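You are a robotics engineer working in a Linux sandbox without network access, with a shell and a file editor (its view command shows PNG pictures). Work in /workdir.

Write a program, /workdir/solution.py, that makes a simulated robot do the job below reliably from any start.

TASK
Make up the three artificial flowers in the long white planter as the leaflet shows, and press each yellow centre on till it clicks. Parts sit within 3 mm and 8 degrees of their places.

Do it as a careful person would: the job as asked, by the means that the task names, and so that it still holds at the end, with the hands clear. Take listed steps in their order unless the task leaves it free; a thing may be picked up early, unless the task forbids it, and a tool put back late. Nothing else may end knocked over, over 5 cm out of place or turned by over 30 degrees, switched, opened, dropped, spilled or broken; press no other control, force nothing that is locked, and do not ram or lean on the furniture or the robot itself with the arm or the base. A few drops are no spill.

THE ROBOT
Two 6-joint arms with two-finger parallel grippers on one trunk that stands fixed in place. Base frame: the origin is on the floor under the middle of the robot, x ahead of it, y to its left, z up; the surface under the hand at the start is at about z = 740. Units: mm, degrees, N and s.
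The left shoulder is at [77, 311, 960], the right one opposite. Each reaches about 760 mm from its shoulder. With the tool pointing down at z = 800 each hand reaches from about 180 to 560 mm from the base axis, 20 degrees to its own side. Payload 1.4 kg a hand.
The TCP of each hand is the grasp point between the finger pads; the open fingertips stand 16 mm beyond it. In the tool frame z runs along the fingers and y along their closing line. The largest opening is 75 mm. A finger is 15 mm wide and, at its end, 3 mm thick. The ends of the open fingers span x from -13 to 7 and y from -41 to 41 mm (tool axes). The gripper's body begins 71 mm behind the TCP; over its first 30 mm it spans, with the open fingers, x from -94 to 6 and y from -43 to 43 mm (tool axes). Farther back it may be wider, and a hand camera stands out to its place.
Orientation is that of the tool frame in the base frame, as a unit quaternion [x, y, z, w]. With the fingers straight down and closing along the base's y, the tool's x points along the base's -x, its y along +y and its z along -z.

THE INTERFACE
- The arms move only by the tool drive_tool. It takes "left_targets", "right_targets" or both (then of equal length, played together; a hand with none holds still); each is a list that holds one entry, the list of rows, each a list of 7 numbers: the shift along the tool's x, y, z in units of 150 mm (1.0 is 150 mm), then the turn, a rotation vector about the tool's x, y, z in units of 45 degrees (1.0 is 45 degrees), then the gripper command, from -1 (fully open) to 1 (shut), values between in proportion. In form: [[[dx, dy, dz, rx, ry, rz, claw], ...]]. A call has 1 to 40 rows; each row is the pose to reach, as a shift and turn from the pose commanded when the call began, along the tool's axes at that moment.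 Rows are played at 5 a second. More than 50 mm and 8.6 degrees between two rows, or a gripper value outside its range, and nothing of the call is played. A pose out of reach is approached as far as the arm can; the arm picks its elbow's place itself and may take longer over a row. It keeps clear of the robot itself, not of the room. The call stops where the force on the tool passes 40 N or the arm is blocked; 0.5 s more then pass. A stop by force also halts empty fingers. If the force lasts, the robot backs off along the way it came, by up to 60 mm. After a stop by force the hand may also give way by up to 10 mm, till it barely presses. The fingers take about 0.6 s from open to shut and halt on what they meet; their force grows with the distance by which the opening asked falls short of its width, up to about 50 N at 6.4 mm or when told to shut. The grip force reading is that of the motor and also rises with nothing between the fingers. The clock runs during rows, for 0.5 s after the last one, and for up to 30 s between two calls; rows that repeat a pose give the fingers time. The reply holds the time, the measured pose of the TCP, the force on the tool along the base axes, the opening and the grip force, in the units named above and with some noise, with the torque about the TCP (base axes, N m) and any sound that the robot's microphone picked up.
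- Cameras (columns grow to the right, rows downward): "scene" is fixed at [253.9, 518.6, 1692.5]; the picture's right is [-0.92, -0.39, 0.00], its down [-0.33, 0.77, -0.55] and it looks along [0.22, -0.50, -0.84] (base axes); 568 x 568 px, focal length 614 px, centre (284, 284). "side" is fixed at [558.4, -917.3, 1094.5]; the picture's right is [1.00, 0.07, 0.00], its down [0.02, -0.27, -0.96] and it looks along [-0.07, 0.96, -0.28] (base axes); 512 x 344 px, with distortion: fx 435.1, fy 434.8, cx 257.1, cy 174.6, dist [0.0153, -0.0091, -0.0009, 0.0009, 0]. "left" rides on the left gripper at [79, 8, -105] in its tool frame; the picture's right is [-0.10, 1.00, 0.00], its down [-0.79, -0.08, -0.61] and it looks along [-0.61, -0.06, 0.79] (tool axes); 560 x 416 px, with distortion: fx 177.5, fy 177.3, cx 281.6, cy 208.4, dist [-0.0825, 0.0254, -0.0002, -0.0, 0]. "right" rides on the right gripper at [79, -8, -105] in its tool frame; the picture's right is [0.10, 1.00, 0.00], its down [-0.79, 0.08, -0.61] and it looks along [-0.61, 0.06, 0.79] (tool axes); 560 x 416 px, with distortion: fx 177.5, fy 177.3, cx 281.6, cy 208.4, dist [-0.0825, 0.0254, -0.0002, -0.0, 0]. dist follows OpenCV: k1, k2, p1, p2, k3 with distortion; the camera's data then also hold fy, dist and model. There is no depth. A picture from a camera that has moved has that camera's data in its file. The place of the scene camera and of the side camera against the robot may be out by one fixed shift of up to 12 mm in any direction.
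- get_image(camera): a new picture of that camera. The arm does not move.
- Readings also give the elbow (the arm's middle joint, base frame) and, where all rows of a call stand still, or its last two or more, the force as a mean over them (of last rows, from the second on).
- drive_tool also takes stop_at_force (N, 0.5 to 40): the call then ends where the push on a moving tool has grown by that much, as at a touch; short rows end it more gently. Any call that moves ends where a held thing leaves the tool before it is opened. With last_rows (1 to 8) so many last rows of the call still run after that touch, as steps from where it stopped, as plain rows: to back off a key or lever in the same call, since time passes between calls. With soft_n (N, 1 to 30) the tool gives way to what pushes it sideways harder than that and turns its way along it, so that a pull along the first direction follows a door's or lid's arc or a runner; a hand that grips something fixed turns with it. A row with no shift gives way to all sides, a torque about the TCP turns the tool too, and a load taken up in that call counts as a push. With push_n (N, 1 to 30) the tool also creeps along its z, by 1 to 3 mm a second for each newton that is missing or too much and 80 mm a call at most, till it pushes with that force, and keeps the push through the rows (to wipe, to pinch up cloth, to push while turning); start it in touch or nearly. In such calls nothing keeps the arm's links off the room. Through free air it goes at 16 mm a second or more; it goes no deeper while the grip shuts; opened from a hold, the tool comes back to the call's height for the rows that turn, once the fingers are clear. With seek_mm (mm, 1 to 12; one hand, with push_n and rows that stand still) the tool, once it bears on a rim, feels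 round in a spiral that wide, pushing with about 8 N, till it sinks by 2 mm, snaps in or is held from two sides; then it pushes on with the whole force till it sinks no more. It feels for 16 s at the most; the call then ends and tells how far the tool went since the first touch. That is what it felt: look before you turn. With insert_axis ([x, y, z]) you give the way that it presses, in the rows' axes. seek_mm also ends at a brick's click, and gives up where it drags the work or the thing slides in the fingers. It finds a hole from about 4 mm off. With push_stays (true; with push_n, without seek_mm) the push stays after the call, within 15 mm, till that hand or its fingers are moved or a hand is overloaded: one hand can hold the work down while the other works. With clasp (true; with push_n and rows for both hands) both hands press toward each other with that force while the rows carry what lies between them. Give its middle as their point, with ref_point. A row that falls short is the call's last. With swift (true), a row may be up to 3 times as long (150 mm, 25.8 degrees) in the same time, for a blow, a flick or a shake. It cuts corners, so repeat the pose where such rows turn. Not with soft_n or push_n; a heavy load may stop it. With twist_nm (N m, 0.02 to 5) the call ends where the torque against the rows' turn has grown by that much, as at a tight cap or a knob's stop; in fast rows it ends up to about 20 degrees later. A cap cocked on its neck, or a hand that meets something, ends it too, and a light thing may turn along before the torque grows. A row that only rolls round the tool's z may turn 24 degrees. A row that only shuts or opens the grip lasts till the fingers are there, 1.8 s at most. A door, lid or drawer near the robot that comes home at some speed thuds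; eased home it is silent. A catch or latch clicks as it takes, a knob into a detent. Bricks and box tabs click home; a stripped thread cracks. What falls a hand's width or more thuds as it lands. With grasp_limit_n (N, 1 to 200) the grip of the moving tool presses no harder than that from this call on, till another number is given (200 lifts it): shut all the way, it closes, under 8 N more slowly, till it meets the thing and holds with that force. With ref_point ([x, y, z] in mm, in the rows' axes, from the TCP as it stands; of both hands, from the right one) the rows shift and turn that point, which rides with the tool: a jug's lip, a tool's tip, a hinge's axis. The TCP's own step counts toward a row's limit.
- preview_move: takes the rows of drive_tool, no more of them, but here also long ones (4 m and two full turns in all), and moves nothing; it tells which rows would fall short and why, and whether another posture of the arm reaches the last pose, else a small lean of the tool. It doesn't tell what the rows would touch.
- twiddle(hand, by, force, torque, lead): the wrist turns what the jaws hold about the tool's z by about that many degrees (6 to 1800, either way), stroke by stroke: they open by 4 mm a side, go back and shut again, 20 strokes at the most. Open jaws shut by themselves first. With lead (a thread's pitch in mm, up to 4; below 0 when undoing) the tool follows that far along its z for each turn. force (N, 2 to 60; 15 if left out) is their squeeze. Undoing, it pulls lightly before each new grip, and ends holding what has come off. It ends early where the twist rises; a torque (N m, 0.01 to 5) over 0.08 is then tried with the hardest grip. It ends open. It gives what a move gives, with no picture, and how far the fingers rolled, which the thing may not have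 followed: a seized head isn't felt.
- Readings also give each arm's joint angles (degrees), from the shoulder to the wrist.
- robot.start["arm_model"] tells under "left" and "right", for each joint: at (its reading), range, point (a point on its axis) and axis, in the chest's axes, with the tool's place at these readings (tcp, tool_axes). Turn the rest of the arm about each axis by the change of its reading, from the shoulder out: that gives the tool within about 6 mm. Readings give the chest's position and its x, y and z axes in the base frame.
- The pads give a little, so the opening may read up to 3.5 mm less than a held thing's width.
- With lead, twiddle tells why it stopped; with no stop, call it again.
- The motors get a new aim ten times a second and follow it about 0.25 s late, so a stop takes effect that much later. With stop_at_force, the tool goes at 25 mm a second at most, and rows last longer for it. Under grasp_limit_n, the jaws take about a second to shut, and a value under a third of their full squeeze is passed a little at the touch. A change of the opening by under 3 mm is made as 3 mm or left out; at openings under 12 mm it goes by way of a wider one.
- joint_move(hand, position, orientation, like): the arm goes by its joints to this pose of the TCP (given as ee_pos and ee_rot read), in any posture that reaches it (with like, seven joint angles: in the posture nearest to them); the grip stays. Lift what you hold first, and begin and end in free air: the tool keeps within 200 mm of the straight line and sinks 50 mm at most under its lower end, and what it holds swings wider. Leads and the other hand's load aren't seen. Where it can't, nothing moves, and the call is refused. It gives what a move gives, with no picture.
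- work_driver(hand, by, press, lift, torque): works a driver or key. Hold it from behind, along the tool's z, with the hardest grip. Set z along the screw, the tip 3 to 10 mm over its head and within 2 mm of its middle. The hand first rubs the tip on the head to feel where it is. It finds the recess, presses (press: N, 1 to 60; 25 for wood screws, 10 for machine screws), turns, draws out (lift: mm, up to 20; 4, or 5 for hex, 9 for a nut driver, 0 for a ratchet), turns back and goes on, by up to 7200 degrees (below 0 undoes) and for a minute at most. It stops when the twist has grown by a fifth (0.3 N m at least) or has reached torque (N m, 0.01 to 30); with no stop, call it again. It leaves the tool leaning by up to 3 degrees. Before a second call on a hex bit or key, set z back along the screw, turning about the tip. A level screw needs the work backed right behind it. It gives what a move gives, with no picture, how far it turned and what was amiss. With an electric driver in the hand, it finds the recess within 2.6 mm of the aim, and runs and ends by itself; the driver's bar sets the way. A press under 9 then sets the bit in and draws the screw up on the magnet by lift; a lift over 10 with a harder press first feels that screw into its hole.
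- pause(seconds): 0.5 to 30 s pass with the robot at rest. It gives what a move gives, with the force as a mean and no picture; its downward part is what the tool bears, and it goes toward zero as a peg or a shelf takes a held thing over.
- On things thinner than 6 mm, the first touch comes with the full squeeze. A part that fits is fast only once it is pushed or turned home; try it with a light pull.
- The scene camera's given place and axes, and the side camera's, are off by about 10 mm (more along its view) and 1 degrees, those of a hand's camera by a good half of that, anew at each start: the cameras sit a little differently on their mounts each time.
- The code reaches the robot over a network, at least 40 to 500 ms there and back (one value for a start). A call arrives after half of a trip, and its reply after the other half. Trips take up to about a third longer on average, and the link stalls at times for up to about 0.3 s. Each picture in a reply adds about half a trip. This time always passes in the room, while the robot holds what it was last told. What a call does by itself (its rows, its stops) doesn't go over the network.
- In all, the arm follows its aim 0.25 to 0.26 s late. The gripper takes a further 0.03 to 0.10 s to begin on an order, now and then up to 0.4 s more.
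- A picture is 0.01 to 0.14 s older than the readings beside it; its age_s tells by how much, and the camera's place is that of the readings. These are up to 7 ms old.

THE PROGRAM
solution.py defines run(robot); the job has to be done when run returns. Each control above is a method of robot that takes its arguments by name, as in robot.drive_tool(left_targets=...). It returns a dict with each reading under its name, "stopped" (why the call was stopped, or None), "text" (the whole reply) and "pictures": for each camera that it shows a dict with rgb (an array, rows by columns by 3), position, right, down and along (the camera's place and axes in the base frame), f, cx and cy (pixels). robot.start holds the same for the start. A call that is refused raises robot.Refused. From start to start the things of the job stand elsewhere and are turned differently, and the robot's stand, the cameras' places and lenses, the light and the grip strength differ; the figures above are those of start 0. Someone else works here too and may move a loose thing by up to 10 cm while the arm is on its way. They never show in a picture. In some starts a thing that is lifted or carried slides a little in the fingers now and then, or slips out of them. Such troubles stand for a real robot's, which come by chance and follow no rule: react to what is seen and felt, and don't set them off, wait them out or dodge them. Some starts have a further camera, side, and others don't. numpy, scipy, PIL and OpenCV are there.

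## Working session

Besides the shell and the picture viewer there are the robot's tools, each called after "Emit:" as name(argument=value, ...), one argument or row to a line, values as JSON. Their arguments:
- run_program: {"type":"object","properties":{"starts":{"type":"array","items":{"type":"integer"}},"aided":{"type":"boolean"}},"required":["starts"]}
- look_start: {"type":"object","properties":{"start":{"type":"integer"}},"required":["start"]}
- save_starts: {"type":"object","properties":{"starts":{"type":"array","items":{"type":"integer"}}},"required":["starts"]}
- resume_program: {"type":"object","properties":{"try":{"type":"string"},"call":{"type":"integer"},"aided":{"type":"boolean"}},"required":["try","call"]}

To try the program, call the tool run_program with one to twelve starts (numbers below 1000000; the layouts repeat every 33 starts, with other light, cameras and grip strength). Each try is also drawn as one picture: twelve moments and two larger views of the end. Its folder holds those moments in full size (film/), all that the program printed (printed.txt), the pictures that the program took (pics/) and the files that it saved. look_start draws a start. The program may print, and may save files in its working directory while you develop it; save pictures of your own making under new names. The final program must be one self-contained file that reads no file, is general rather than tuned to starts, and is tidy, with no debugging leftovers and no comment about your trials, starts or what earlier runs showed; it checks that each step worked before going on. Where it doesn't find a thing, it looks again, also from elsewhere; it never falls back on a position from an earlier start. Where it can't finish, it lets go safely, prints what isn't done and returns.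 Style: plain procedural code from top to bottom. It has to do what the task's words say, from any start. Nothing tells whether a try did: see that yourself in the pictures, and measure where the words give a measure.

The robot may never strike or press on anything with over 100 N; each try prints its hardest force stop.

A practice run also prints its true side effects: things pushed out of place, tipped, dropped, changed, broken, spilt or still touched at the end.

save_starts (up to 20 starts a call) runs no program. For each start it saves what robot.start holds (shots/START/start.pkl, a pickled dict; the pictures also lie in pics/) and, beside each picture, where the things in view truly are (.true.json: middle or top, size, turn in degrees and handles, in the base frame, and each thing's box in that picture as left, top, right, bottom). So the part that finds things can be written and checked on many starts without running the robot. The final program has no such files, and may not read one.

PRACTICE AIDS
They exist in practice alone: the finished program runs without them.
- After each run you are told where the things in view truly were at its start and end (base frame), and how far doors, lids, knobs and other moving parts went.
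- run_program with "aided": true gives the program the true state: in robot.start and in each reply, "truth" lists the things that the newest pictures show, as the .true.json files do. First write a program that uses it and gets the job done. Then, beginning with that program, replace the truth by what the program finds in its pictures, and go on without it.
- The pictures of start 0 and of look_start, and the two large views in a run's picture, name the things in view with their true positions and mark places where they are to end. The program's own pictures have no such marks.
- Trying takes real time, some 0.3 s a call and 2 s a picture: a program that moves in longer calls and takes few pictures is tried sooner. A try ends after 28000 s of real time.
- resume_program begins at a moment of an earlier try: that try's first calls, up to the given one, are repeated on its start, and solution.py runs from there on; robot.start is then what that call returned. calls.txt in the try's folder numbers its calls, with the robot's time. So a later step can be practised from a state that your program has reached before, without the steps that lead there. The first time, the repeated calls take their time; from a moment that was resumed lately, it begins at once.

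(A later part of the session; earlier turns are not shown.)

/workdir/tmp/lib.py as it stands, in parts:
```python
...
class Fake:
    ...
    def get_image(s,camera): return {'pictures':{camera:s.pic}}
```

```bash
cd /workdir; sed -n 1,300p src/h_steps.py
```

```text
# ---------------------------------------------------------------- looking and aligning

def spot(arm, kind, point):
    return placed(arm["state"][POSE[kind]], point)


def yaw_of(arm, kind):
    return arm["state"][POSE[kind]][2]


def on_stem(arm, k, height):
    """The point at that height on the stem in hole k, if it stands upright."""
    return spot(arm, "planter", [SPACING * (1 - k), 0, FOAM_Z - SUNK[k] + height])


def on_peg(arm, part, peg):
    """Where a part stands on its board; the pegs count from right to left."""
    return spot(arm, part["board"], [part["x"], SPACING * (peg - 1), THINGS[part["board"]]["top"]])


def prepare(arm):
    """Finds the colour cast of a hand's camera and its true place on the hand."""
    side, views = arm["side"], []
    anchor(arm, solve(arm, [340, side * 300, 990], attitude(0, 10), arm["q"])[0])
    for x, y, heading in ((310, 140, -35), (290, 120, -60), (270, 200, -45), (300, 100, -20), (320, 170, -50),
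                          (280, 170, -15), (330, 110, -40), (260, 140, -55)):
        glide(arm, (np.array([x, side * y, 900.0]), attitude(side * heading, 0)))
        views.append(photo(arm))
        brightest = dict(views[-1], soft=np.max([view["soft"] for view in views], 0))
        tips = find_fingertips(brightest) if len(views) > 4 else None
        if len(views) > 4: print("  NOTE" if len(views) > 5 else "", "tips", tips); keep(f"tips_{arm['hand']}", arm, dict(brightest, rgb=brightest["soft"]))  # DEV
        if tips is not None and fit_mount(arm, brightest, tips):
            arm["white"] = np.median(views[0]["rgb"][100:180, 240:320].reshape(-1, 3), 0)
            return
    raise Unfinished(f"the {arm['hand']} camera doesn't see its fingertips")


def overlook(arm, x, y, heading):
    """A picture from high above the hand's own side of the table."""
    travel(arm, (np.array([x, arm["side"] * y, 990.0]), attitude(arm["side"] * heading, 20)))
    return photo(arm)


def survey(arm, *kinds):
    """Finds things from high above, from one place after another."""
    for place in LOOKOUTS:
        view = overlook(arm, *place)
        kinds = [kind for kind in kinds if not locate(arm, view, kind)]
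        if not kinds:
            return
    raise Unfinished(f"the {kinds[0]} isn't to be seen")


def sort_rings(arm, part):
    """Notes the pegs of the three flowers' rings of one size: the pink one is for the middle flower."""
    patch = np.stack(np.meshgrid(*[np.arange(-15.0, 16, 3)] * 2, [10.0]), -1).reshape(-1, 3)
    for place in LOOKOUTS:
        view = overlook(arm, *place)
        if locate(arm, view, part["board"]):
            view = aimed(arm, view)
            pink = [sample(view["pink"], project(view, on_peg(arm, part, peg) + patch)).mean() for peg in range(3)]
            print("  pink", np.array(pink) * 100)  # DEV
            if max(pink) > 0.3:
                middle, near, far = sorted(range(3), key=lambda peg: abs(peg - np.argmax(pink)))
                arm["pegs"][part["name"]] = far, middle, near
                return
    raise Unfinished(f"the pink {part['name']} isn't to be seen")


def shift_of(arm, kind):
    """Looks at a thing again; tells how far it is from where it was expected, or None if it isn't seen."""
    before = arm["state"][POSE[kind]].copy()
    if not locate(arm, photo(arm), kind):
        return None
    return np.linalg.norm((arm["state"][POSE[kind]] - before) * [1, 1, 2])


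def study(arm, kind, pose_for):
    """Finds a thing from the pose that pose_for tells, else from higher up; again if it wasn't where expected."""
    higher = 0
    for _ in range(6):
        tcp, axes = pose_for()
        travel(arm, (tcp + higher * UP, axes))
        shift = shift_of(arm, kind)
        if shift is None:
            survey(arm, kind)
            higher += 15
        elif shift < 20:
            return
    raise Unfinished(f"the {kind} isn't to be seen from close by")


def stand_back(arm):
    """Takes a hand away from the planter, to above its own board."""
    travel(arm, (np.array([430, arm["side"] * 290, CRUISE_Z]), attitude(0, 45)))


def watch_hole(helper, k, way):
    """Puts the right hand's camera where it looks at hole k along the bearing way."""
    helper["claw"] = 0.9
    study(helper, "planter",
          lambda: eye_at(helper, on_stem(helper, k, SUNK[k]) - 240 * along(way) + 170 * UP, way - 40, 45))


def watch_from_above(helper, k, aside):
    """Puts the right hand's camera where it sees the whole of stem k from a little above."""
    def pose(distance=225, z=990, heading=122, pitch=42):
        yaw = yaw_of(helper, "planter") + aside
        return eye_at(helper, np.r_[(on_stem(helper, k, 0) - distance * along(yaw + 148))[:2], z], yaw + heading, pitch)

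    study(helper, "planter", pose)
    glide(helper, pose(190, 960, 109, 58))


def watch_from_below(helper, k, aside):
    """Puts the left hand's camera where it looks up at the tip of stem k, past the leaves."""
    def pose(distance=190, drop=-60, turned=10, pitch=45):
        tip, way = on_stem(helper, k, STEM), yaw_of(helper, "planter") + 60
        way = max(way, radial(helper, tip - 170 * along(way) + [0, 65, 0]) - 48) + aside
        return eye_at(helper, tip - distance * along(way) - drop * UP, way - turned, pitch)

    study(helper, "planter", pose)
    glide(helper, pose(170, 0, 30, 80), pose(170, 65, 30, 90))


def watch(arm, helper, part, k, aside=0):
    """Takes the working hand away and the helper's camera to where it will see a part go on stem k."""
    stand_back(arm)
    helper["claw"] = 0.9
    (watch_from_below if "petals" in part else watch_from_above)(helper, k, aside)


def both_views(arm, helper):
    """Pictures of both hands' cameras, in the working arm's frame."""
    planter = POSE["planter"]
    return [photo(arm), carried(photo(helper), helper["state"][planter], arm["state"][planter])]


def sight_stem(arm, helper, held):
    """The held stem's foot, the turn that sets it upright and its hole; None if they aren't seen."""
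    views, hole = both_views(arm, helper), on_stem(arm, held["k"], SUNK[held["k"]])
    tcp, axes = views[0]["tcp"], views[0]["tool"]
    foot, up = tcp + axes @ held["point"], axes @ held["up"]
    stems, scores = zip(*[find_stem(view, foot, up, [(6, 69)], 14) for view in views])
    holes = [find_hole(view, hole) if in_picture(view, project(view, hole), 1) else hole for view in views]
    if min(scores) < 0.35 or any(seen is None for seen in holes):
        return None
    bead = find_bead(views[1], plumb(views, stems, foot[2] + 55), plumb(views, stems, foot[2] + 92))
    low, high = plumb(views, stems, bead - 9), plumb(views, stems, bead + 9)
    up = unit(high - low)
    foot = on_line((low, high), find_bead(views[0], low, high)) - BEAD * up
    held["point"], held["up"] = (foot - tcp) @ axes, up @ axes
    aim = np.r_[cross(views, holes), hole[2]] - 0.3 * along(radial(arm, hole))
    return foot, np.degrees(np.cross(up, UP)), aim


def allow_for_roll(arm, held, view, bore):
    """Notes the spin of the hand that makes up for a ring that is clearly seen to have rolled in the fingers."""
    petals, spin = held["part"]["petals"], held.get("spin", 8.0)
    seen = find_petals(view, bore, petals) - held["part"]["skew"]
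    error = seen - yaw_of(arm, "planter") + turn_of(held["axes"] @ tool_of(arm)[1].T)[2]
    held["phase"] = held.get("phase", 0) + np.exp(1j * petals * np.radians(error))
    roll, doubt = np.degrees(np.angle(held["phase"])) / petals, 4 / abs(held["phase"])
    held["spin"] = spin + wrap(-roll * ramp(abs(roll) - doubt, 2, 8) - spin, 360 / petals)
    DEV["roll"] = " roll %.1f %.1f spin %.1f" % (wrap(error, 360 / petals), roll, held["spin"])  # DEV


def sight_part(arm, helper, held):
    """The held part's lower end, the turn that it needs and its mark on the stem; None if they aren't seen."""
    part, k, views = held["part"], held["k"], both_views(arm, helper)
    tcp, axes = views[0]["tcp"], views[0]["tool"]
    point, spans = tcp + axes @ held["point"], [(int(SUNK[k]) - 4, 70), (85 if part is COLLAR else 102, 121)]
    bare = [part is not CENTRE and held["mark"] > NECK, (part is COLLAR or part is LARGE) and held["mark"] > NECK]
    stems, scores = zip(*[find_stem(view, on_stem(arm, k, rise), UP, spans + [(131, 148)] * pin, 14)
                          for view, pin, rise in zip(views, bare, (3, held["rise"]))])
    if "petals" in part:
        bore, matches = find_bore(views[1], point + (held["rise"] - 5) * UP, part["petals"])
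        points, seen = [point, bore], matches > 0.5
    else:
        points, matches = zip(*[find_stub(view, point, slack, *part["shape"]) for view, slack in zip(views, (1.6, 10))])
        seen = min(matches) > 0.4
    neck, clear = (0, 1) if "neck" in held else find_neck(views[1], stems[1], part is SMALL)
    held["log"] = dict(views=views, stems=stems, points=points, scores=scores, neck=neck + held["rise"], clear=clear, match=matches)  # DEV
    if not seen or min(scores) < 0.3 or clear < 0.2:
        return None
    held["rise"], held["neck"] = held["rise"] + neck, True
    place, neck = cross(views, points), on_line(stems[1], stems[1][0][2] + NECK + neck)
    top = plumb(views, stems, neck[2])[:2]
    if part is CENTRE:
        neck[2] += max(0.5, 27 * (views[1]["at"][2] - neck[2]) / np.linalg.norm(top - views[1]["at"][:2]) - 6.5)
    gap = height_at(views[1], points[1], place) - height_at(views[1], neck, top) - (held["mark"] - NECK)
    marks = [on_line(stem, end[2] - gap) for stem, end in zip(stems, points)]
    point = np.r_[place, points[0][2]]
    held["point"] = (point - tcp) @ axes * [1, 0, 1]
    if "petals" in part:
        allow_for_roll(arm, held, views[1], bore)
    twist = turn_of(turn(held.get("spin", 0) * UP) @ held["axes"] @ axes.T)
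    return point, twist, np.r_[cross(views, marks), point[2] - gap]


def sight_lean(arm, helper, k):
    """How far the tip of stem k seems to stand beside its foot."""
    views, spans = both_views(arm, helper), [(int(SUNK[k]) - 4, 70), (102, 121)]
    stems = [find_stem(view, on_stem(arm, k, 3), UP, spans, 14)[0] for view in views]
    return plumb(views, stems, FOAM_Z + STEM) - plumb(views, stems, FOAM_Z) - STEM * UP


def holds(arm, part):
    return abs(arm["width"] - part["width"]) < min(6, part["width"] / 2)


def check_load(arm):
    """Makes sure that the fingers still hold their part."""
    if not holds(arm, arm["load"]["part"]):
        raise Unfinished(f"a {arm.pop('load')['part']['name']} has slipped out of the fingers")


def align(arm, sight, gap, tolerance, aside):
    """Brings a held part to where a dip of the shoulder sets it on its target; returns the gap left, or None."""
    asked, lost = np.zeros(6), 0
    for count in range(20):
        check_load(arm)
        seen = sight()
        if seen is None:
            lost, asked = lost + 1, np.zeros(6)
            if lost == 4:
                return None
            dip(arm, -6)
            continue
        point, twist, target = seen
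        lever = levers(arm, point)
        fall, nod = lever[:, 1] / -lever[2, 1], forward(arm, arm["q"])[3][:, 1] / -lever[2, 1]
        height = point[2] - target[2]
        miss = (target + aside - point - fall * height)[:2]
        step = np.r_[0, 0, 0, np.linalg.solve((lever[:2] + np.outer(fall[:2], lever[2]))[:, 3:5], miss), 0]
        askew = np.linalg.norm(twist - nod * height) * (2 if arm["load"]["part"] is STALK and count < 8 else 1)
        learn(arm, asked, step)
        asked = np.zeros(6)
        if np.linalg.norm(miss) < tolerance * (1 + 0.1 * max(count - 4, 0)) and askew < 5 and height > 1.5:
            return height
        if np.linalg.norm(miss) > 6 or askew > 4.5 or abs(height - gap) > 16:
            tcp, axes = tool_of(arm)
            spin = turn(twist - nod * gap)
            goal = target + aside - fall * gap + spin @ (tcp - point)
            glide(arm, (goal + 8 * UP, spin @ axes), (goal, spin @ axes), speed=40, free=False)
            continue
        excess = height + lever[2] @ step - gap
        if not -4.5 < excess < 7:
            dip(arm, excess)
        asked = step * (np.abs(step) * np.linalg.norm(lever[:2], axis=0) > 0.5 * tolerance)
        nudge(arm, asked)
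    return None


def thread(arm, sight, gap, tolerance, depth, enough):
    """Sets a held part on its target and dips it by depth; returns how far it is in, or None."""
    ahead = along(radial(arm, corner(arm)))
    for forth, left in ((0, 0), (0, 0), (0, 1), (0, -1), (-1, 0), (1, 0), (0, 2), (0, -2)):
        aside = 1.3 * tolerance * (forth * ahead + left * np.cross(UP, ahead))
        height = align(arm, sight, gap, tolerance, aside)
        if height is None:
            return None
        before = corner(arm)[2]
        dip(arm, height + depth)
        sunk = before - corner(arm)[2] - height
        if sunk > enough:
            return sunk
        dip(arm, -gap - max(sunk, 0))
    return None


# ---------------------------------------------------------------- taking, setting on and letting go

def grasp(arm, part):
    """Shuts the fingers on a part and lifts it; tells whether they have it, free of its board."""
    tcp, axes = tool_of(arm)
    set_claw(arm, 0, grasp_limit_n=part["squeeze"])
    play(arm, [arm["command"]] * 3)
    if abs(arm["width"] - part["width"]) < 2.6:
        lift(arm, 25)
        if not holds(arm, part):
            return False
        if np.linalg.norm(tool_of(arm)[0] - tcp - 25 * UP) < 11:
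            arm["load"] = {"part": part, "from": (tcp, axes)}
            return True
        glide(arm, (tcp, axes), speed=25, free=False)
    set_claw(arm, part["opening"])
    lift(arm, 30)
    return False


def behind(arm, point, back, up):
    """The pose for holding a stem at point, drawn back and raised."""
    heading = radial(arm, point)
    return point - back * along(heading) + up * UP, attitude(heading, STALK["pitch"])


def take_stem(arm, k):
```

```bash
cd /workdir; sed -n 300,600p src/h_steps.py; cat src/x_dev.py
```

```text
def take_stem(arm, k):
    """Draws a stem out of the board."""
    def pose(back, up):
        return behind(arm, np.r_[on_peg(arm, STALK, k)[:2], STALK["grip"]], back, up)

    for _ in range(3):
        arm["claw"] = claw_for(STALK["opening"])
        study(arm, "stem board", lambda: pose(150, 30))
        glide(arm, pose(50, 0), pose(0, 0), speed=90)
        if grasp(arm, STALK):
            return
    raise Unfinished("a stem can't be taken from the board")


def sight_peg(arm, part, base):
    """Where the part stands that is expected at base, seen between the open fingers; None if it isn't seen."""
    view = photo(arm)
    if "petals" in part:
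        right = sideways(view, base)
        return base + ((corner(arm) - base) @ right + find_ring(view, corner(arm), arm["width"])) * right
    seen, match = find_stub(view, base, 8, *part["shape"])
    DEV["match"] = match  # DEV
    return seen if match > 0.8 and abs(seen[2] - base[2]) < 6 else None


def grip_on(part, heading):
    """From a part's lower end to the fingertips' corner when they hold it."""
    return part["stub"] * UP + part["ahead"] * along(heading)


def straddle(arm, part, base, heading, sight):
    """Lowers the open fingers round the part that stands at base and centres them on it; tells whether it could."""
    grip, aim = grip_on(part, heading), base
    for _ in range(3):
        glide(arm, *[tips_at(aim + grip + up * UP, heading, part["pitch"]) for up in (45, 22)], speed=60)
        glide(arm, tips_at(aim + grip, heading, part["pitch"]), speed=40)
        asked = np.zeros(6)
        for count in range(7):
            seen = sight()
            if seen is None:
                print("  NOTE peg not seen", DEV["tag"], DEV["match"]); keep(f"{DEV['tag']}_n{DEV['rb'].n}", arm)  # DEV
                return False
            miss, lever = seen + grip - corner(arm), levers(arm, corner(arm))
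            step = np.r_[0, 0, 0, np.linalg.lstsq(lever[:, 3:5], miss, rcond=None)[0], 0]
            learn(arm, asked, step)
            rest, asked = miss - lever @ step, step * (np.abs(step) * np.linalg.norm(lever, axis=0) > 0.7 + 0.1 * count)
            print("  LEVEL", count, -miss @ turn(heading * UP), (seen - base) @ turn(heading * UP), "rest %.1f match %.1f" % (np.linalg.norm(rest), DEV.pop("match", 0)))  # DEV
            if np.linalg.norm(rest) > 2 or np.linalg.norm(miss) > 10:
                break
            if not asked.any():
                return True
            nudge(arm, asked)
        aim = aim + 0.7 * rest
    return False


def fetch(arm, part, peg, turned):
    """Takes a part from its peg, the hand's heading being the board's plus turned."""
    def place():
        return on_peg(arm, part, peg), yaw_of(arm, part["board"]) + turned

    def pose(back, up):
        base, heading = place()
        return tips_at(base + grip_on(part, heading) + up * UP - back * along(heading), heading, part["pitch"])

    anchor(arm, led(arm, arm["q"], 0))
    for _ in range(4):
        arm["claw"] = claw_for(part["opening"])
        study(arm, part["board"], lambda: pose(70, 70))
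        glide(arm, pose(0, 95), pose(0, 72), speed=90)
        shift = shift_of(arm, part["board"])
        if shift is not None and shift < 20:
            base, heading = place()
            if not straddle(arm, part, base, heading, lambda: sight_peg(arm, part, base)):
                lift(arm, 45)
            elif grasp(arm, part):
                return
    raise Unfinished(f"a {part['name']} can't be taken from its peg")


def bring(arm, part, k, heading):
    """Carries the held part to above the tip of stem k; returns what is known of the two."""
    def pose(back, up, raised=2.5):
        way = yaw_of(arm, "planter") + heading
        point = on_stem(arm, k, STEM + up) + grip_on(part, way) - (back + 3) * along(way)
        return tips_at(point, way, part["pitch"] + raised)

    study(arm, "planter", lambda: pose(100 if part is CENTRE else 60, 55))
    glide(arm, pose(0, 30), pose(0, 16), speed=70)
    axes = pose(0, 0, 0)[1]
    point = CORNER - grip_on(part, bearing(axes[:, 2])) @ axes
    return {"part": part, "k": k, "axes": axes, "point": point, "rise": 8.0 if "petals" in part else 4.0}


def set_on(arm, helper, part, k, heading):
    """Threads the held part on stem k, if need be watched from another side; returns how that stands."""
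    for aside in ASIDE:
        if aside:
            lift(arm, 35)
            watch(arm, helper, part, k, aside)
        bare = photo(helper)
        held = bring(arm, part, k, heading)
        for mark, *stage in part["stages"]:
            held["mark"] = mark
            sunk = thread(arm, lambda: sight_part(arm, helper, held), *stage)
            if sunk is None:
                break
        else:
            return dict(held, sunk=sunk, bare=bare)
    raise Unfinished(f"a {part['name']} doesn't go on its stem")


def let_go(arm, part):
    """Opens the fingers a little and takes them straight up off the part."""
    arm.pop("load", None)
    set_claw(arm, part["free"])
    lift(arm, 25)


def withdraw(arm):
    """Takes the fingers back and up from what they have let go of."""
    tcp, axes = tool_of(arm)
    back = along(bearing(axes[:, 2]))
    glide(arm, (tcp - 25 * back + 25 * UP, axes), (np.r_[(tcp - 80 * back)[:2], CRUISE_Z], axes))
    stand_back(arm)


def straighten(arm, sight):
    """Takes the held centre of a flower to above its foot; returns the lean that is left."""
    (goal, axes), lean = tool_of(arm), sight()
    for _ in range(4):
        if holds(arm, CENTRE) and 2.2 < np.linalg.norm(lean) < 12:
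            goal = goal - lean
            glide(arm, (goal, axes), speed=15, free=False)
            lean = sight()
    return lean


def uncover(arm):
    """Lets go of a centre and draws back till the hand's camera sees the whole stem."""
    let_go(arm, CENTRE)
    tcp, axes = tool_of(arm)
    glide(arm, (tcp - 40 * along(bearing(axes[:, 2])), axes), speed=70)


def leave_upright(arm, sight):
    """Straightens a flower and lets go of its centre, if need be again; tells whether it stays upright."""
    lean, heading = straighten(arm, sight), bearing(tool_of(arm)[1][:, 2])
    base = corner(arm) - lean - grip_on(CENTRE, heading)
    for attempt in range(3):
        uncover(arm)
        lean = sight()
        if np.linalg.norm(lean) < 3.5:
            return True
        if attempt < 2 and np.linalg.norm(lean) < 12:
            set_claw(arm, 22)
            if straddle(arm, CENTRE, base + lean, heading, lambda: base + lean):
                set_claw(arm, 0)
                straighten(arm, sight)
    return False


def put_back(arm):
    """Returns what a hand still holds to where it came from, and lets go of it there."""
    if "load" in arm:
        tcp, axes = arm["load"]["from"]
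        lift(arm, 35)
        travel(arm, (tcp + 35 * UP, axes))
        glide(arm, (tcp, axes), speed=25, free=False)
        let_go(arm, arm["load"]["part"])
        withdraw(arm)


def confirm(helper, held):
    """Makes sure that the helper's camera sees the stem stand, and a part at its seat where it saw none before."""
    (low, high, half, least), k = held["part"]["seat"], held["k"]
    foot, across = on_stem(helper, k, held["rise"]), np.arange(-half, half + 1.0)
    for _ in range(2):
        views = held["bare"], photo(helper)
        old, new = (np.sqrt(strip(view, foot + low * UP, foot + high * UP, across)[0] + 4) for view in views)
        stands = find_stem(views[1], foot, UP, [(int(SUNK[k]) - 4, 70), (102, 121)], 14)[1] > 0.35
        print("  CONFIRM", (np.linalg.norm(new - old, axis=2) > 1).sum(), least, stands); keep(DEV["tag"] + "_b", helper, held["bare"]); DEV["rise"] = held["rise"]  # DEV
        if stands and (np.linalg.norm(new - old, axis=2) > 1).sum() > least:
            return
    raise Unfinished(f"a {held['part']['name']} isn't in its place after it was let go")


def press_home(arm):
    """Presses straight down in short pushes of growing force; tells whether the click was heard."""
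    for force in (15, 18, 21, 24, 26):
        play(arm, [push(arm, 4)] + [push(arm, 8)] * 3)
        reply = play(arm, [push(arm, force)] * 2 + [push(arm, 5)] * 2, swift=True)
        if "heard" in reply:
            break
    play(arm, [push(arm, 2), push(arm, 0)])
    play(arm, [push(arm, 0)])
    return any(sound in reply.get("heard", "") for sound in ("snap", "click"))


# ---------------------------------------------------------------- the leaflet's steps

def plant_stem(arm, helper, part, k):
    def pose(back, up):
        return behind(arm, on_stem(arm, k, SUNK[k]), back, up)

    take_stem(arm, k)
    tcp, axes = arm["load"]["from"]
    held = {"part": part, "k": k, "point": (FOOT_Z - tcp[2]) * UP @ axes, "up": UP @ axes, "rise": 0}
    for aside in ASIDE:
        study(arm, "planter", lambda: pose(50, 135))
        watch_hole(helper, k, radial(arm, on_stem(arm, k, 0)) + 80 + aside)
        held["bare"] = photo(helper)
        glide(arm, pose(0, 130), pose(0, 119), speed=70)
        sunk = thread(arm, lambda: sight_stem(arm, helper, held), 9, 0.35, 12, 4)
        if sunk is not None:
            break
    else:
        raise Unfinished("a stem doesn't go into its hole")
    lift(arm, sunk + 3 - SUNK[k], 30)
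    set_claw(arm, arm.pop("load")["part"]["free"])
    tcp, axes = tool_of(arm)
    back = along(radial(arm, tcp))
    glide(arm, (tcp - 50 * back + 10 * UP, axes), (tcp - 90 * back + 80 * UP, axes), speed=120, free=False)
    confirm(helper, held)


def fit_collar(arm, helper, part, k):
    turned = (-22, 22, -22)[k]
    watch(arm, helper, part, k)
    fetch(arm, part, k, turned)
    heading = bearing(tool_of(arm)[1][:, 2])
    spun = find_leaf(photo(arm), corner(arm) - grip_on(part, heading), heading - turned + 180)
    print("  NOTE spun" if spun else "  leaf", DEV["leaf"])  # DEV
    held = set_on(arm, helper, part, k, LEAVES[k] + turned - spun)
    lift(arm, held["sunk"] - 50, 30)
    let_go(arm, part)
    withdraw(arm)
    confirm(helper, held)


def fit_ring(arm, helper, part, k):
    watch(arm, helper, part, k)
    peg, period = arm["pegs"][part["name"]][k], 360 / part["petals"]
    best = radial(arm, on_peg(arm, part, peg)) - yaw_of(arm, part["board"])
    fetch(arm, part, peg, best + wrap(90 + part["heading"] - best, period))
    rolled = 3.0 * max(WIDEST - arm["width"], 0) if part is LARGE else 0
    held = set_on(arm, helper, part, k, part["heading"] - rolled)
    if abs(part["onto"] - held["sunk"]) > 2:
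        dip(arm, part["onto"] - held["sunk"])
    let_go(arm, part)
    withdraw(arm)
    confirm(helper, held)


def fit_centre(arm, helper, part, k):
    watch(arm, helper, part, k)
    fetch(arm, part, k, 0)
    held = set_on(arm, helper, part, k, radial(arm, on_stem(arm, k, 0)) - yaw_of(arm, "planter"))
    clicked, upright = press_home(arm), True
    if k == 1 and clicked:
        upright = leave_upright(arm, lambda: sight_lean(arm, helper, k) - np.mean(arm["leans"], 0))
    else:
        uncover(arm)
        arm["leans"].append(sight_lean(arm, helper, k))
    withdraw(arm)
    if not clicked:
        raise Unfinished("a centre doesn't click")
    if not upright:
        raise Unfinished("the middle flower doesn't stay upright")
    confirm(helper, held)

import glob, pickle, sys, traceback
np.set_printoptions(linewidth=200, suppress=True, precision=1)
DEV = {"tag": "", "n": 0, "rb": None, "T": {}}
def truth(name, near=None):
    T = [t for t in DEV["rb"].last.get("truth", []) if name in t["name"]]
    if near is not None and T:
        T = [min(T, key=lambda t: np.linalg.norm(np.array(t["centre"])[:len(near)] - near))]
    return " ".join("(%d %d %d y%d t%d)" % (*t["centre"], t["yaw"], t["tilt"]) for t in T)
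def keep(name, arm, view=None):
    view = photo(arm) if view is None else view
    slim = {k: view[k] for k in ("f", "c", "dist", "at", "axes", "q", "tcp", "tool")}
    slim["jpg"] = cv2.imencode(".png", np.clip(view["rgb"], 0, 255).astype("u1"))[1]
    slim["state"] = arm["state"].copy(); slim["cov"] = arm["cov"].copy(); slim["width"] = arm["width"]; slim["hand"] = arm["hand"]
    slim["truth"] = DEV["rb"].last.get("truth", [])
    pickle.dump(slim, open(name + ".pkl", "wb"))
    return view
class Counted:
    def __init__(s, robot, n=0): s.r = robot; s.n = n; s.start = robot.start; s.last = robot.start; s.Refused = robot.Refused; DEV["rb"] = s
    def __getattr__(s, name):
        def call(**kw):
            s.n += 1; s.last = getattr(s.r, name)(**kw)
            if s.last.get("stopped") or s.last.get("heard"): print("  !!", s.n, name, s.last.get("stopped"), s.last.get("heard"))
            DEV["t"] = s.last.get("t") or DEV.get("t")
            return s.last
        return call
def checkpoint(name, *arms):
    rb = DEV["rb"]
    pickle.dump((rb.n, [{k: v for k, v in a.items() if k not in ("robot", "log")} for a in arms]), open(f"ck_{name}.pkl", "wb"))
    print("CHECKPOINT", name, "call", rb.n, "t", DEV.get("t"))
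def restore(robot):
    n, arms = pickle.loads(CK)
    rb = Counted(robot, n)
    for a in arms: a["robot"] = rb; a.setdefault("leans", [])
    return arms
def wrapf(name, post=None, pre=None):
    f = globals()[name]
    def g(*a, **k):
        c = pre(*a, **k) if pre else None
        r = f(*a, **k)
        if post: post(r, c, *a, **k)
        return r
    globals()[name] = g
NAME = {"s": "stem", "C": "collar", "L": "large", "S": "small", "Y": "centre"}
def tt(arm):
    c = corner(arm); n = NAME.get(DEV["tag"][:1], "stem")
    return truth(n, c) + (" stem" + truth("stem", np.r_[c[:2], 840]).replace("stem board", "") if n != "stem" else "")
def _locate(r, c, arm, view, kind):
    print("  locate", arm["hand"], kind, r, "%.2f" % arm.get("share", 0), arm["state"][POSE[kind]], arm["state"][DRIFT])
    DEV["n"] += 1
    keep(f"{DEV['tag']}_loc{DEV['n']}_{kind[0]}{int(r)}", arm, view)
wrapf("locate", _locate)
def _views(r, c, arm, helper): DEV["views"] = r
wrapf("both_views", _views)
def _sight(r, c, arm, helper, held):
    DEV["i"] = DEV.get("i", 0) + 1; g = held.get("log"); v = DEV["views"]
    txt = "" if g is None else "stems %.2f %.2f match %s neck %.1f %.2f" % (*g["scores"], np.array2string(np.array(g["match"]), precision=2), g["neck"], g["clear"])
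    if g and DEV["i"] == 1: txt += " side %.1f %.1f" % tuple((st[1] - on_stem(arm, held["k"], STEM)) @ sideways(w, st[1]) for w, st in zip(v, g["stems"]))
    if r is None or DEV["i"] in (1, 9): keep(f"{DEV['tag']}_a{DEV['i']}", arm, v[0]); keep(f"{DEV['tag']}_w{DEV['i']}", arm, v[1])
    DEV["last"] = (arm, v)
    if r is None: print("   ", DEV["i"], "NOT SEEN", txt, tt(arm)); return
    lever = levers(arm, r[0]); h = r[0][2] - r[2][2]; miss = (r[2] - r[0] - lever[:, 1] / -lever[2, 1] * h)[:2]
    print("   ", DEV["i"], "miss", miss, "h %.1f" % h, "twist", r[1], txt + DEV.pop("roll", ""), tt(arm).split(" stem")[0])
wrapf("sight_stem", _sight); wrapf("sight_part", _sight)
def _align(r, c, arm, *a):
    keep(f"{DEV['tag']}_a{DEV['i']}", arm, DEV["last"][1][0]); keep(f"{DEV['tag']}_w{DEV['i']}", arm, DEV["last"][1][1]); print("  aligned", r)
wrapf("align", _align)
wrapf("dip", lambda r, c, arm, d, **k: print("  dip %.1f" % d, corner(arm) - c, tt(arm)), lambda arm, *a, **k: corner(arm))
wrapf("lift", lambda r, c, arm, d, *a: print("  lift %.1f" % d, corner(arm) - c, "w", arm["width"], tt(arm)), lambda arm, *a, **k: corner(arm))
wrapf("set_claw", lambda r, c, arm, d, **k: print("  claw", d, arm["width"], c, "->", tt(arm)), lambda arm, *a, **k: tt(arm))
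wrapf("thread", lambda r, c, *a: print("  THREAD", DEV["tag"], r, "sights", DEV["i"]))
wrapf("watch", lambda r, c, arm, helper, part, k, aside=0: aside and print("  NOTE watch again", DEV["tag"], aside))
wrapf("grasp", lambda r, c, arm, part: r or print("  NOTE grasp failed", DEV["tag"]), lambda arm, part: part is STALK or keep(DEV["tag"] + "_v" + "'" * len(glob.glob(DEV["tag"] + "_v*")), arm))
wrapf("straddle", lambda r, c, *a: r or print("  NOTE straddle failed", DEV["tag"]))
wrapf("shift_of", lambda r, c, arm, kind: (r is None or r > 20) and print("  NOTE shift", DEV["tag"], arm["hand"], kind, r))
wrapf("sight_lean", lambda r, c, arm, helper, k: [keep(f"{DEV['tag']}_l{t}{DEV['rb'].n}", arm, v) for t, v in zip("aw", DEV["views"])] and print("  LEAN", DEV["tag"], r[:2], (r - np.mean(arm["leans"], 0))[:2] if k == 1 else "", "w", arm["width"], corner(arm), tt(arm).replace(" stem", " st")))
def _let(r, c, arm): DEV["let"] = DEV["rb"].n
wrapf("fetch", lambda r, c, arm, *a: keep(DEV["tag"] + "_p", arm))
wrapf("press_home", lambda r, c, arm: print("  PRESS", r, tt(arm), truth("planter")))
def _solve(r, c, arm, tcp, *a):
    if r[1] > 1 and DEV.get("lastmiss") != DEV["rb"].n: print("  MISS %.1f" % r[1], np.array(tcp)); DEV["lastmiss"] = DEV["rb"].n
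wrapf("solve", _solve)
def score(k):
    T = DEV["rb"].last.get("truth", []); P = [t for t in T if "planter" in t["name"]]
    if not P: return "?"
    y = P[0]["yaw"]; c = placed([*P[0]["centre"][:2], y], [70 * (1 - k), 0, 20 * (k == 1)]); out = []
    for n, z, yaw, per in (("stem", 829, 0, 0), ("collar", 839, LEAVES[k], 180), ("large", 887, 0, 360 / 7), ("small", 897, 0, 60), ("centre", 906, 0, 0)):
        for t in T:
            d = np.array(t["centre"]) - c - [0, 0, z]
            if n in t["name"] and np.hypot(*d[:2]) < 30: out.append("%s(%.0f %.0f %.0f%s t%d)" % (n[:2], *(d + 1e-3), " y%.0f" % wrap(t["yaw"] - y - yaw, per) if per else "", t["tilt"]))
    return " ".join(out).replace("-0 ", "0 ").replace("-0)", "0)") + " P(%d %d y%d)" % (*P[0]["centre"][:2], y)
def step(tag, f, arm, helper, *a):
    DEV["tag"], DEV["i"] = tag, 0; print("=====", tag, "call", DEV["rb"].n, "t", DEV.get("t"))
    checkpoint(tag, *sorted((arm, helper), key=lambda a: a["hand"]))
    try: f(arm, helper, *a)
    except Unfinished as e:
        print("UNFINISHED", tag, e); keep(tag + "_fa", arm); keep(tag + "_fw", helper); raise
    keep(tag + "_x", arm); keep(tag + "_y", helper); p = on_stem(arm, a[-1], 110)
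    print("END", tag, "t", DEV.get("t"), score(a[-1]))
def whole(robot, first=None, last=None):
    sys.stdout = open("out.txt", "w", buffering=1)
    if first: L, R = restore(robot)
    else:
        rb = Counted(robot); L, R = make_arm(rb, "left"), make_arm(rb, "right")
        for arm, board in ((L, "stem board"), (R, "ring board")):
            prepare(arm); print("mount", arm["state"][12:18]); survey(arm, "planter", board)
        sort_rings(R, LARGE); sort_rings(R, SMALL); print("pegs", R["pegs"])
    plan = [(f"s{k}", plant_stem, L, R, STALK, k) for k in range(3)] + [(f"C{k}", fit_collar, L, R, COLLAR, k) for k in range(3)]
    plan += [(f"{t}{k}", fit_ring, R, L, ring, k) for t, ring in (("L", LARGE), ("S", SMALL)) for k in (0, 2, 1)]
    plan += [(f"Y{k}", fit_centre, L, R, CENTRE, k) for k in (0, 2, 1)]
    tags = [p[0] for p in plan]
    try:
        for p in plan[tags.index(first) if first else 0:tags.index(last) + 1 if last else 99]:
            step(*p)
    except Unfinished:
        put_back(L); put_back(R)
    stand_back(L); stand_back(R)
    checkpoint("end", L, R)
```

```bash
cd /workdir; ls runs | tail -20; ls runs/061_start1029* | head; sed -n 455,480p runs/061_start1029*/calls.txt | cut -c1-250; cat runs/061_start1029*/printed.txt; cat solution.py | head -c 1500
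```

```text
057_start1018
058_start1018
059_start1018
060_start1018
060_start1020
060_start1021
061_start1024
061_start1025
061_start1026
061_start1027
061_start1028
061_start1029
061_start1030
061_start1031
061_start1032
061_start1040
061_start1051
061_start1054
062_start1029
063_start1040
calls.txt
film
film.png
pics
printed.txt
solution.py
455 673.4 s drive_tool
456 673.6 s get_image
457 677.2 s drive_tool
458 678.1 s joint_move
459 680.9 s drive_tool
460 681.1 s get_image
461 684.4 s drive_tool
462 684.7 s get_image
463 687.2 s drive_tool
464 689.2 s drive_tool
465 689.4 s get_image
466 690.7 s drive_tool
467 690.9 s get_image
468 692.8 s drive_tool
469 694.2 s drive_tool
470 696.1 s drive_tool
471 696.3 s get_image
472 699.4 s drive_tool
473 700.4 s joint_move
474 700.6 s get_image
475 704.7 s drive_tool
476 705.0 s get_image
477 709.0 s drive_tool
478 709.3 s get_image
479 712.6 s drive_tool
480 717.2 s drive_tool
Stopped: a small ring has slipped out of the fingers.
Not done: left small ring, middle small ring, right centre, left centre, middle centre
def run(robot):
    s = robot.start
    print(s.get("text", "")[:700].replace("\n", " | "))
    r = robot.get_image(camera="right")
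    print([(t["centre"], t["yaw"], t["tilt"]) for t in r.get("truth", []) if "small" in t["name"]])
```

```bash
cd /workdir; sed -n 415,440p runs/061_start1040*/calls.txt | cut -c1-250; cat runs/061_start1040*/printed.txt; cat tmp/pz.py; ls runs/061_start1040*/ runs/061_start1040*/film
```

```text
415 686.3 s get_image
416 690.2 s drive_tool
417 691.3 s joint_move
418 695.2 s drive_tool
419 695.5 s get_image
420 699.2 s drive_tool
421 699.5 s get_image
422 702.3 s drive_tool
423 704.4 s drive_tool
424 704.8 s get_image
425 706.3 s drive_tool
426 706.6 s get_image
427 708.9 s drive_tool
428 710.4 s drive_tool
429 712.5 s drive_tool
430 712.9 s get_image
431 718.3 s drive_tool
432 719.4 s joint_move
433 719.8 s get_image
434 723.6 s drive_tool
435 728.8 s drive_tool
436 732.6 s drive_tool
Stopped: a small ring has slipped out of the fingers.
Not done: right small ring, left small ring, middle small ring, right centre, left centre, middle centre
import sys,glob
from PIL import Image, ImageDraw
# usage: pz.py cols zoom run:name ...
cols,z=int(sys.argv[1]),float(sys.argv[2]); items=sys.argv[3:]; w,h=400,300
W=Image.new('RGB',(cols*w,-(-len(items)//cols)*h)); run=None
for i,n in enumerate(items):
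    if ':' in n: run,n=n.split(':')
    f=glob.glob(f'/workdir/runs/{run}/pics/{n}_*.png')[0]; im=Image.open(f).convert('RGB')
    a,b=280/z,208/z; im=im.crop((int(281-a),int(195-b),int(281+a),int(195+b))).rotate(180).resize((w,h),Image.LANCZOS)
    ImageDraw.Draw(im).text((4,4),run[-4:]+' '+f.split('/')[-1][:-4],fill=(255,255,0)); W.paste(im,((i%cols)*w,(i//cols)*h))
W.save('/workdir/tmp/v.png')
runs/061_start1040/:
calls.txt
film
film.png
pics
printed.txt
solution.py

runs/061_start1040/film:
00_0s.png
01_38s.png
02_66s.png
03_101s.png
04_128s.png
05_180s.png
06_222s.png
07_311s.png
08_387s.png
09_537s.png
10_633s.png
11_733s.png
```

```bash
cd /workdir; ls runs/061_start1029/pics | tail -20; ls runs/061_start1040/pics | tail -14; cat runs/062_start1029/printed.txt runs/063_start1040/printed.txt
```

```text
500_left.json
500_left.png
504_left.json
504_left.png
508_right.json
508_right.png
510_right.json
510_right.png
513_right.json
513_right.png
515_right.json
515_right.png
519_left.json
519_left.png
522_right.json
522_right.png
525_right.json
525_right.png
527_right.json
527_right.png
465_left.json
465_left.png
469_right.json
469_right.png
471_right.json
471_right.png
475_right.json
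475_right.png
477_right.json
477_right.png
481_left.json
481_left.png
484_right.json
484_right.png
t: 696.1 | left_ee_pos: [442.5, 30.1, 923.2] | left_ee_rot: [0.334, 0.619, -0.37, 0.607] | left_ft_force: [0.3, 0.5, -1.1] | left_moment: [-0.05, 0.01, -0.02] | left_width: 3.2 | left_grip_force: 0.1 | left_joint angles: [22.6, 28.1, 0.0, 140.6, -79.6, 53.0, 3.5] | left_elbow: [192.9, 244.0, 1193.1] | right_ee_pos: [495.3, -306.5, 794.5] | right_ee_rot: [0.225, 0.894, -0.121, 0.368] | right_ft_force: [-1.0, -0.5, -1.1] | right_moment: [-0.02, -0.05, -0.03] | right_width: 37.2 | right_grip_force: 22.0 | right_joint angles: [6.8, 29.9, 0.0, 122.3, -10.7, 116.8, 25.6] | right_elbow: [210.2, -282.1, 1189.1] | right joints allow a turn about the tool's z of: [90.0, -150.0] | chest position: [0.0, -0.0, 960.1] | chest axes: [[1.0, 0.0
[([546.0, -104.0, 897.0], 152.0, 0), ([498.0, -240.0, 757.0], 90.0, 0), ([499.0, -310.0, 783.0], 90.0, 1)]
t: 712.5 | left_ee_pos: [454.0, -143.8, 945.1] | left_ee_rot: [0.281, 0.626, -0.331, 0.648] | left_ft_force: [-0.1, 0.0, -0.2] | left_moment: [0.0, 0.01, 0.01] | left_width: 4.3 | left_grip_force: 0.1 | left_joint angles: [47.0, 39.0, 0.0, 113.8, -66.2, 85.8, 3.1] | left_elbow: [187.2, 164.0, 1164.9] | right_ee_pos: [497.6, -377.3, 795.3] | right_ee_rot: [0.242, 0.89, -0.116, 0.369] | right_ft_force: [2.2, 1.4, -1.3] | right_moment: [0.03, 0.09, -0.02] | right_width: 37.3 | right_grip_force: 22.7 | right_joint angles: [-4.5, 29.8, 0.0, 123.1, -14.9, 109.7, 18.3] | right_elbow: [211.0, -312.1, 1189.0] | right joints allow a turn about the tool's z of: [100.0, -140.0] | chest position: [-0.1, 0.1, 959.9] | chest axes: [[1.0, 0.0, 
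[([501.0, -380.0, 783.0], 89.0, 1), ([499.0, -240.0, 757.0], 90.0, 0), ([498.0, -310.0, 757.0], 90.0, 0)]
```

```bash
cd /workdir; cat > solution.py <<'E'
def run(robot):
    s = robot.start
    print("STOPPED", s.get("stopped"), "| HEARD", s.get("heard"))
    print(s.get("text", "").replace("\n", " | ")[:1500])
    r = robot.get_image(camera="right")
    print([(t["centre"], t["yaw"], t["tilt"]) for t in r.get("truth", []) if "small" in t["name"]])
    r = robot.pause(seconds=1.0)
    print(r.get("heard"), r["right_width"])
    r = robot.get_image(camera="scene")
    print([(t["centre"], t["yaw"], t["tilt"]) for t in r.get("truth", []) if "small" in t["name"]])
E
```

```text
(no output)
```

Emit:
resume_program(
  try="061_start1040",
  call=431,
  aided=true,
)

```text
start 1040: the program ran to its end; ended at 721 s after 3 calls; force stops 0; side effects: fl inner0 is still touched; picture: runs/064_start1040/film.png
truly, at the start (base frame, mm): flower planter middle [542.0, -44.0, 770.0], turned -81.0 degrees; flower stem middle [623.0, 371.0, 819.0], turned 79.0 degrees; leaf collar middle [554.0, 384.0, 772.0], turned -11.0 degrees; large petal ring middle [585.0, -309.0, 756.0], turned 90.0 degrees; small petal ring middle [500.0, -380.0, 757.0], turned 90.0 degrees; flower stem middle [609.0, 302.0, 819.0], turned 79.0 degrees; leaf collar middle [541.0, 315.0, 772.0], turned -11.0 degrees; large petal ring middle [585.0, -379.0, 756.0], turned 90.0 degrees; small petal ring middle [500.0, -240.0, 757.0], turned 90.0 degrees; flower stem middle [596.0, 233.0, 819.0], turned 79.0 degrees; leaf collar middle [527.0, 246.0, 772.0], turned -11.0 degrees; large petal ring middle [585.0, -239.0, 756.0], turned 90.0 degrees; small petal ring middle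 [500.0, -310.0, 757.0], turned 90.0 degrees; flower centre middle [487.0, 397.0, 770.0], turned 79.0 degrees; flower centre middle [474.0, 328.0, 770.0], turned 79.0 degrees; flower centre middle [461.0, 259.0, 770.0], turned 79.0 degrees
truly, at the end (base frame, mm): flower planter middle [542.0, -44.0, 770.0], turned -81.0 degrees; large petal ring middle [531.0, 26.0, 887.0], turned 124.0 degrees; small petal ring middle [511.0, -147.0, 966.0], turned 158.0 degrees; flower stem middle [542.0, -44.0, 849.0], turned 41.0 degrees; leaf collar middle [542.0, -44.0, 859.0], turned -46.0 degrees; large petal ring middle [542.0, -43.0, 907.0], turned 124.0 degrees; small petal ring middle [499.0, -240.0, 757.0], turned 90.0 degrees; flower stem middle [553.0, -113.0, 829.0], turned 44.0 degrees; leaf collar middle [553.0, -113.0, 839.0], turned 10.0 degrees; large petal ring middle [553.0, -112.0, 887.0], turned 125.0 degrees; small petal ring middle [498.0, -310.0, 757.0], turned 90.0 degrees; petal board middle [543.0, -310.0, 748.0], turned -90.0 degrees; flower leaflet middle [843.0, -56.0, 873.0], turned -92.0 degrees
STOPPED None | HEARD None
t: 718.4 | left_ee_pos: [454.0, -143.8, 945.1] | left_ee_rot: [0.281, 0.625, -0.331, 0.648] | left_ft_force: [-0.1, 0.0, -0.2] | left_moment: [0.0, 0.01, 0.01] | left_width: 4.3 | left_grip_force: 0.1 | left_joint angles: [47.0, 39.0, 0.0, 113.8, -66.2, 85.8, 3.1] | left_elbow: [187.2, 164.0, 1164.9] | right_ee_pos: [509.1, -147.2, 976.3] | right_ee_rot: [-0.301, 0.868, 0.118, 0.377] | right_ft_force: [-2.1, 0.9, -2.3] | right_moment: [0.04, 0.01, -0.02] | right_width: 37.3 | right_grip_force: 22.7 | right_joint angles: [14.9, 14.9, 0.0, 97.9, 22.8, 74.6, -17.0] | right_elbow: [145.0, -277.1, 1215.0] | right joints allow a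 turn about the tool's z of: [140.0, -100.0] | chest position: [-0.1, 0.1, 959.9] | chest axes: [[1.0, 0.0, 0.0], [0.0, 1.0, 0.0], [0.0, 0.0, 1.0]]
[([511.0, -147.0, 966.0], 158.0, 3), ([499.0, -240.0, 757.0], 90.0, 0), ([498.0, -310.0, 757.0], 90.0, 0)]
None 37.3
[([511.0, -147.0, 966.0], 158.0, 3), ([499.0, -240.0, 757.0], 90.0, 0), ([498.0, -310.0, 757.0], 90.0, 0)]
```

```bash
cd /workdir; cat runs/*/out.txt runs/*/printed.txt 2>/dev/null | grep '!!' | sed -E 's/[0-9]+(\.[0-9]+)?/N/g' | sort | uniq -c | sort -rn | head -20; grep -l "slipped" runs/*/out.txt runs/*/printed.txt; ls -d runs/* | wc -l
```

```text
    251   !! N drive_tool None snap
      7   !! N drive_tool stopped in row N (left hand): the arm was blocked; the commanded pose is now the measured one None
      3   !! N drive_tool stopped in row N (right hand): the held thing left the tool; the commanded pose is now the measured one None
      2   !! N drive_tool stopped in row N (left hand): the held thing left the tool; the commanded pose is now the measured one thud
      2   !! N drive_tool stopped in row N (left hand): the held thing left the tool; the commanded pose is now the measured one None
      1   !! N drive_tool stopped in row N (left hand): the held thing left the tool; the commanded pose is now the measured one thud, thud
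      1   !! N drive_tool None thud, thud
runs/036_start150/out.txt
runs/038_start160/out.txt
runs/040_start167/out.txt
runs/041_start172/out.txt
runs/061_start1029/printed.txt
runs/061_start1040/printed.txt
237
```

```bash
cd /workdir; python tmp/pz.py 3 1.0 061_start1029:515 522 525 061_start1040:477 484 481; ls runs/061_start1040/pics | tail -4
```

```text
481_left.json
481_left.png
484_right.json
484_right.png
```

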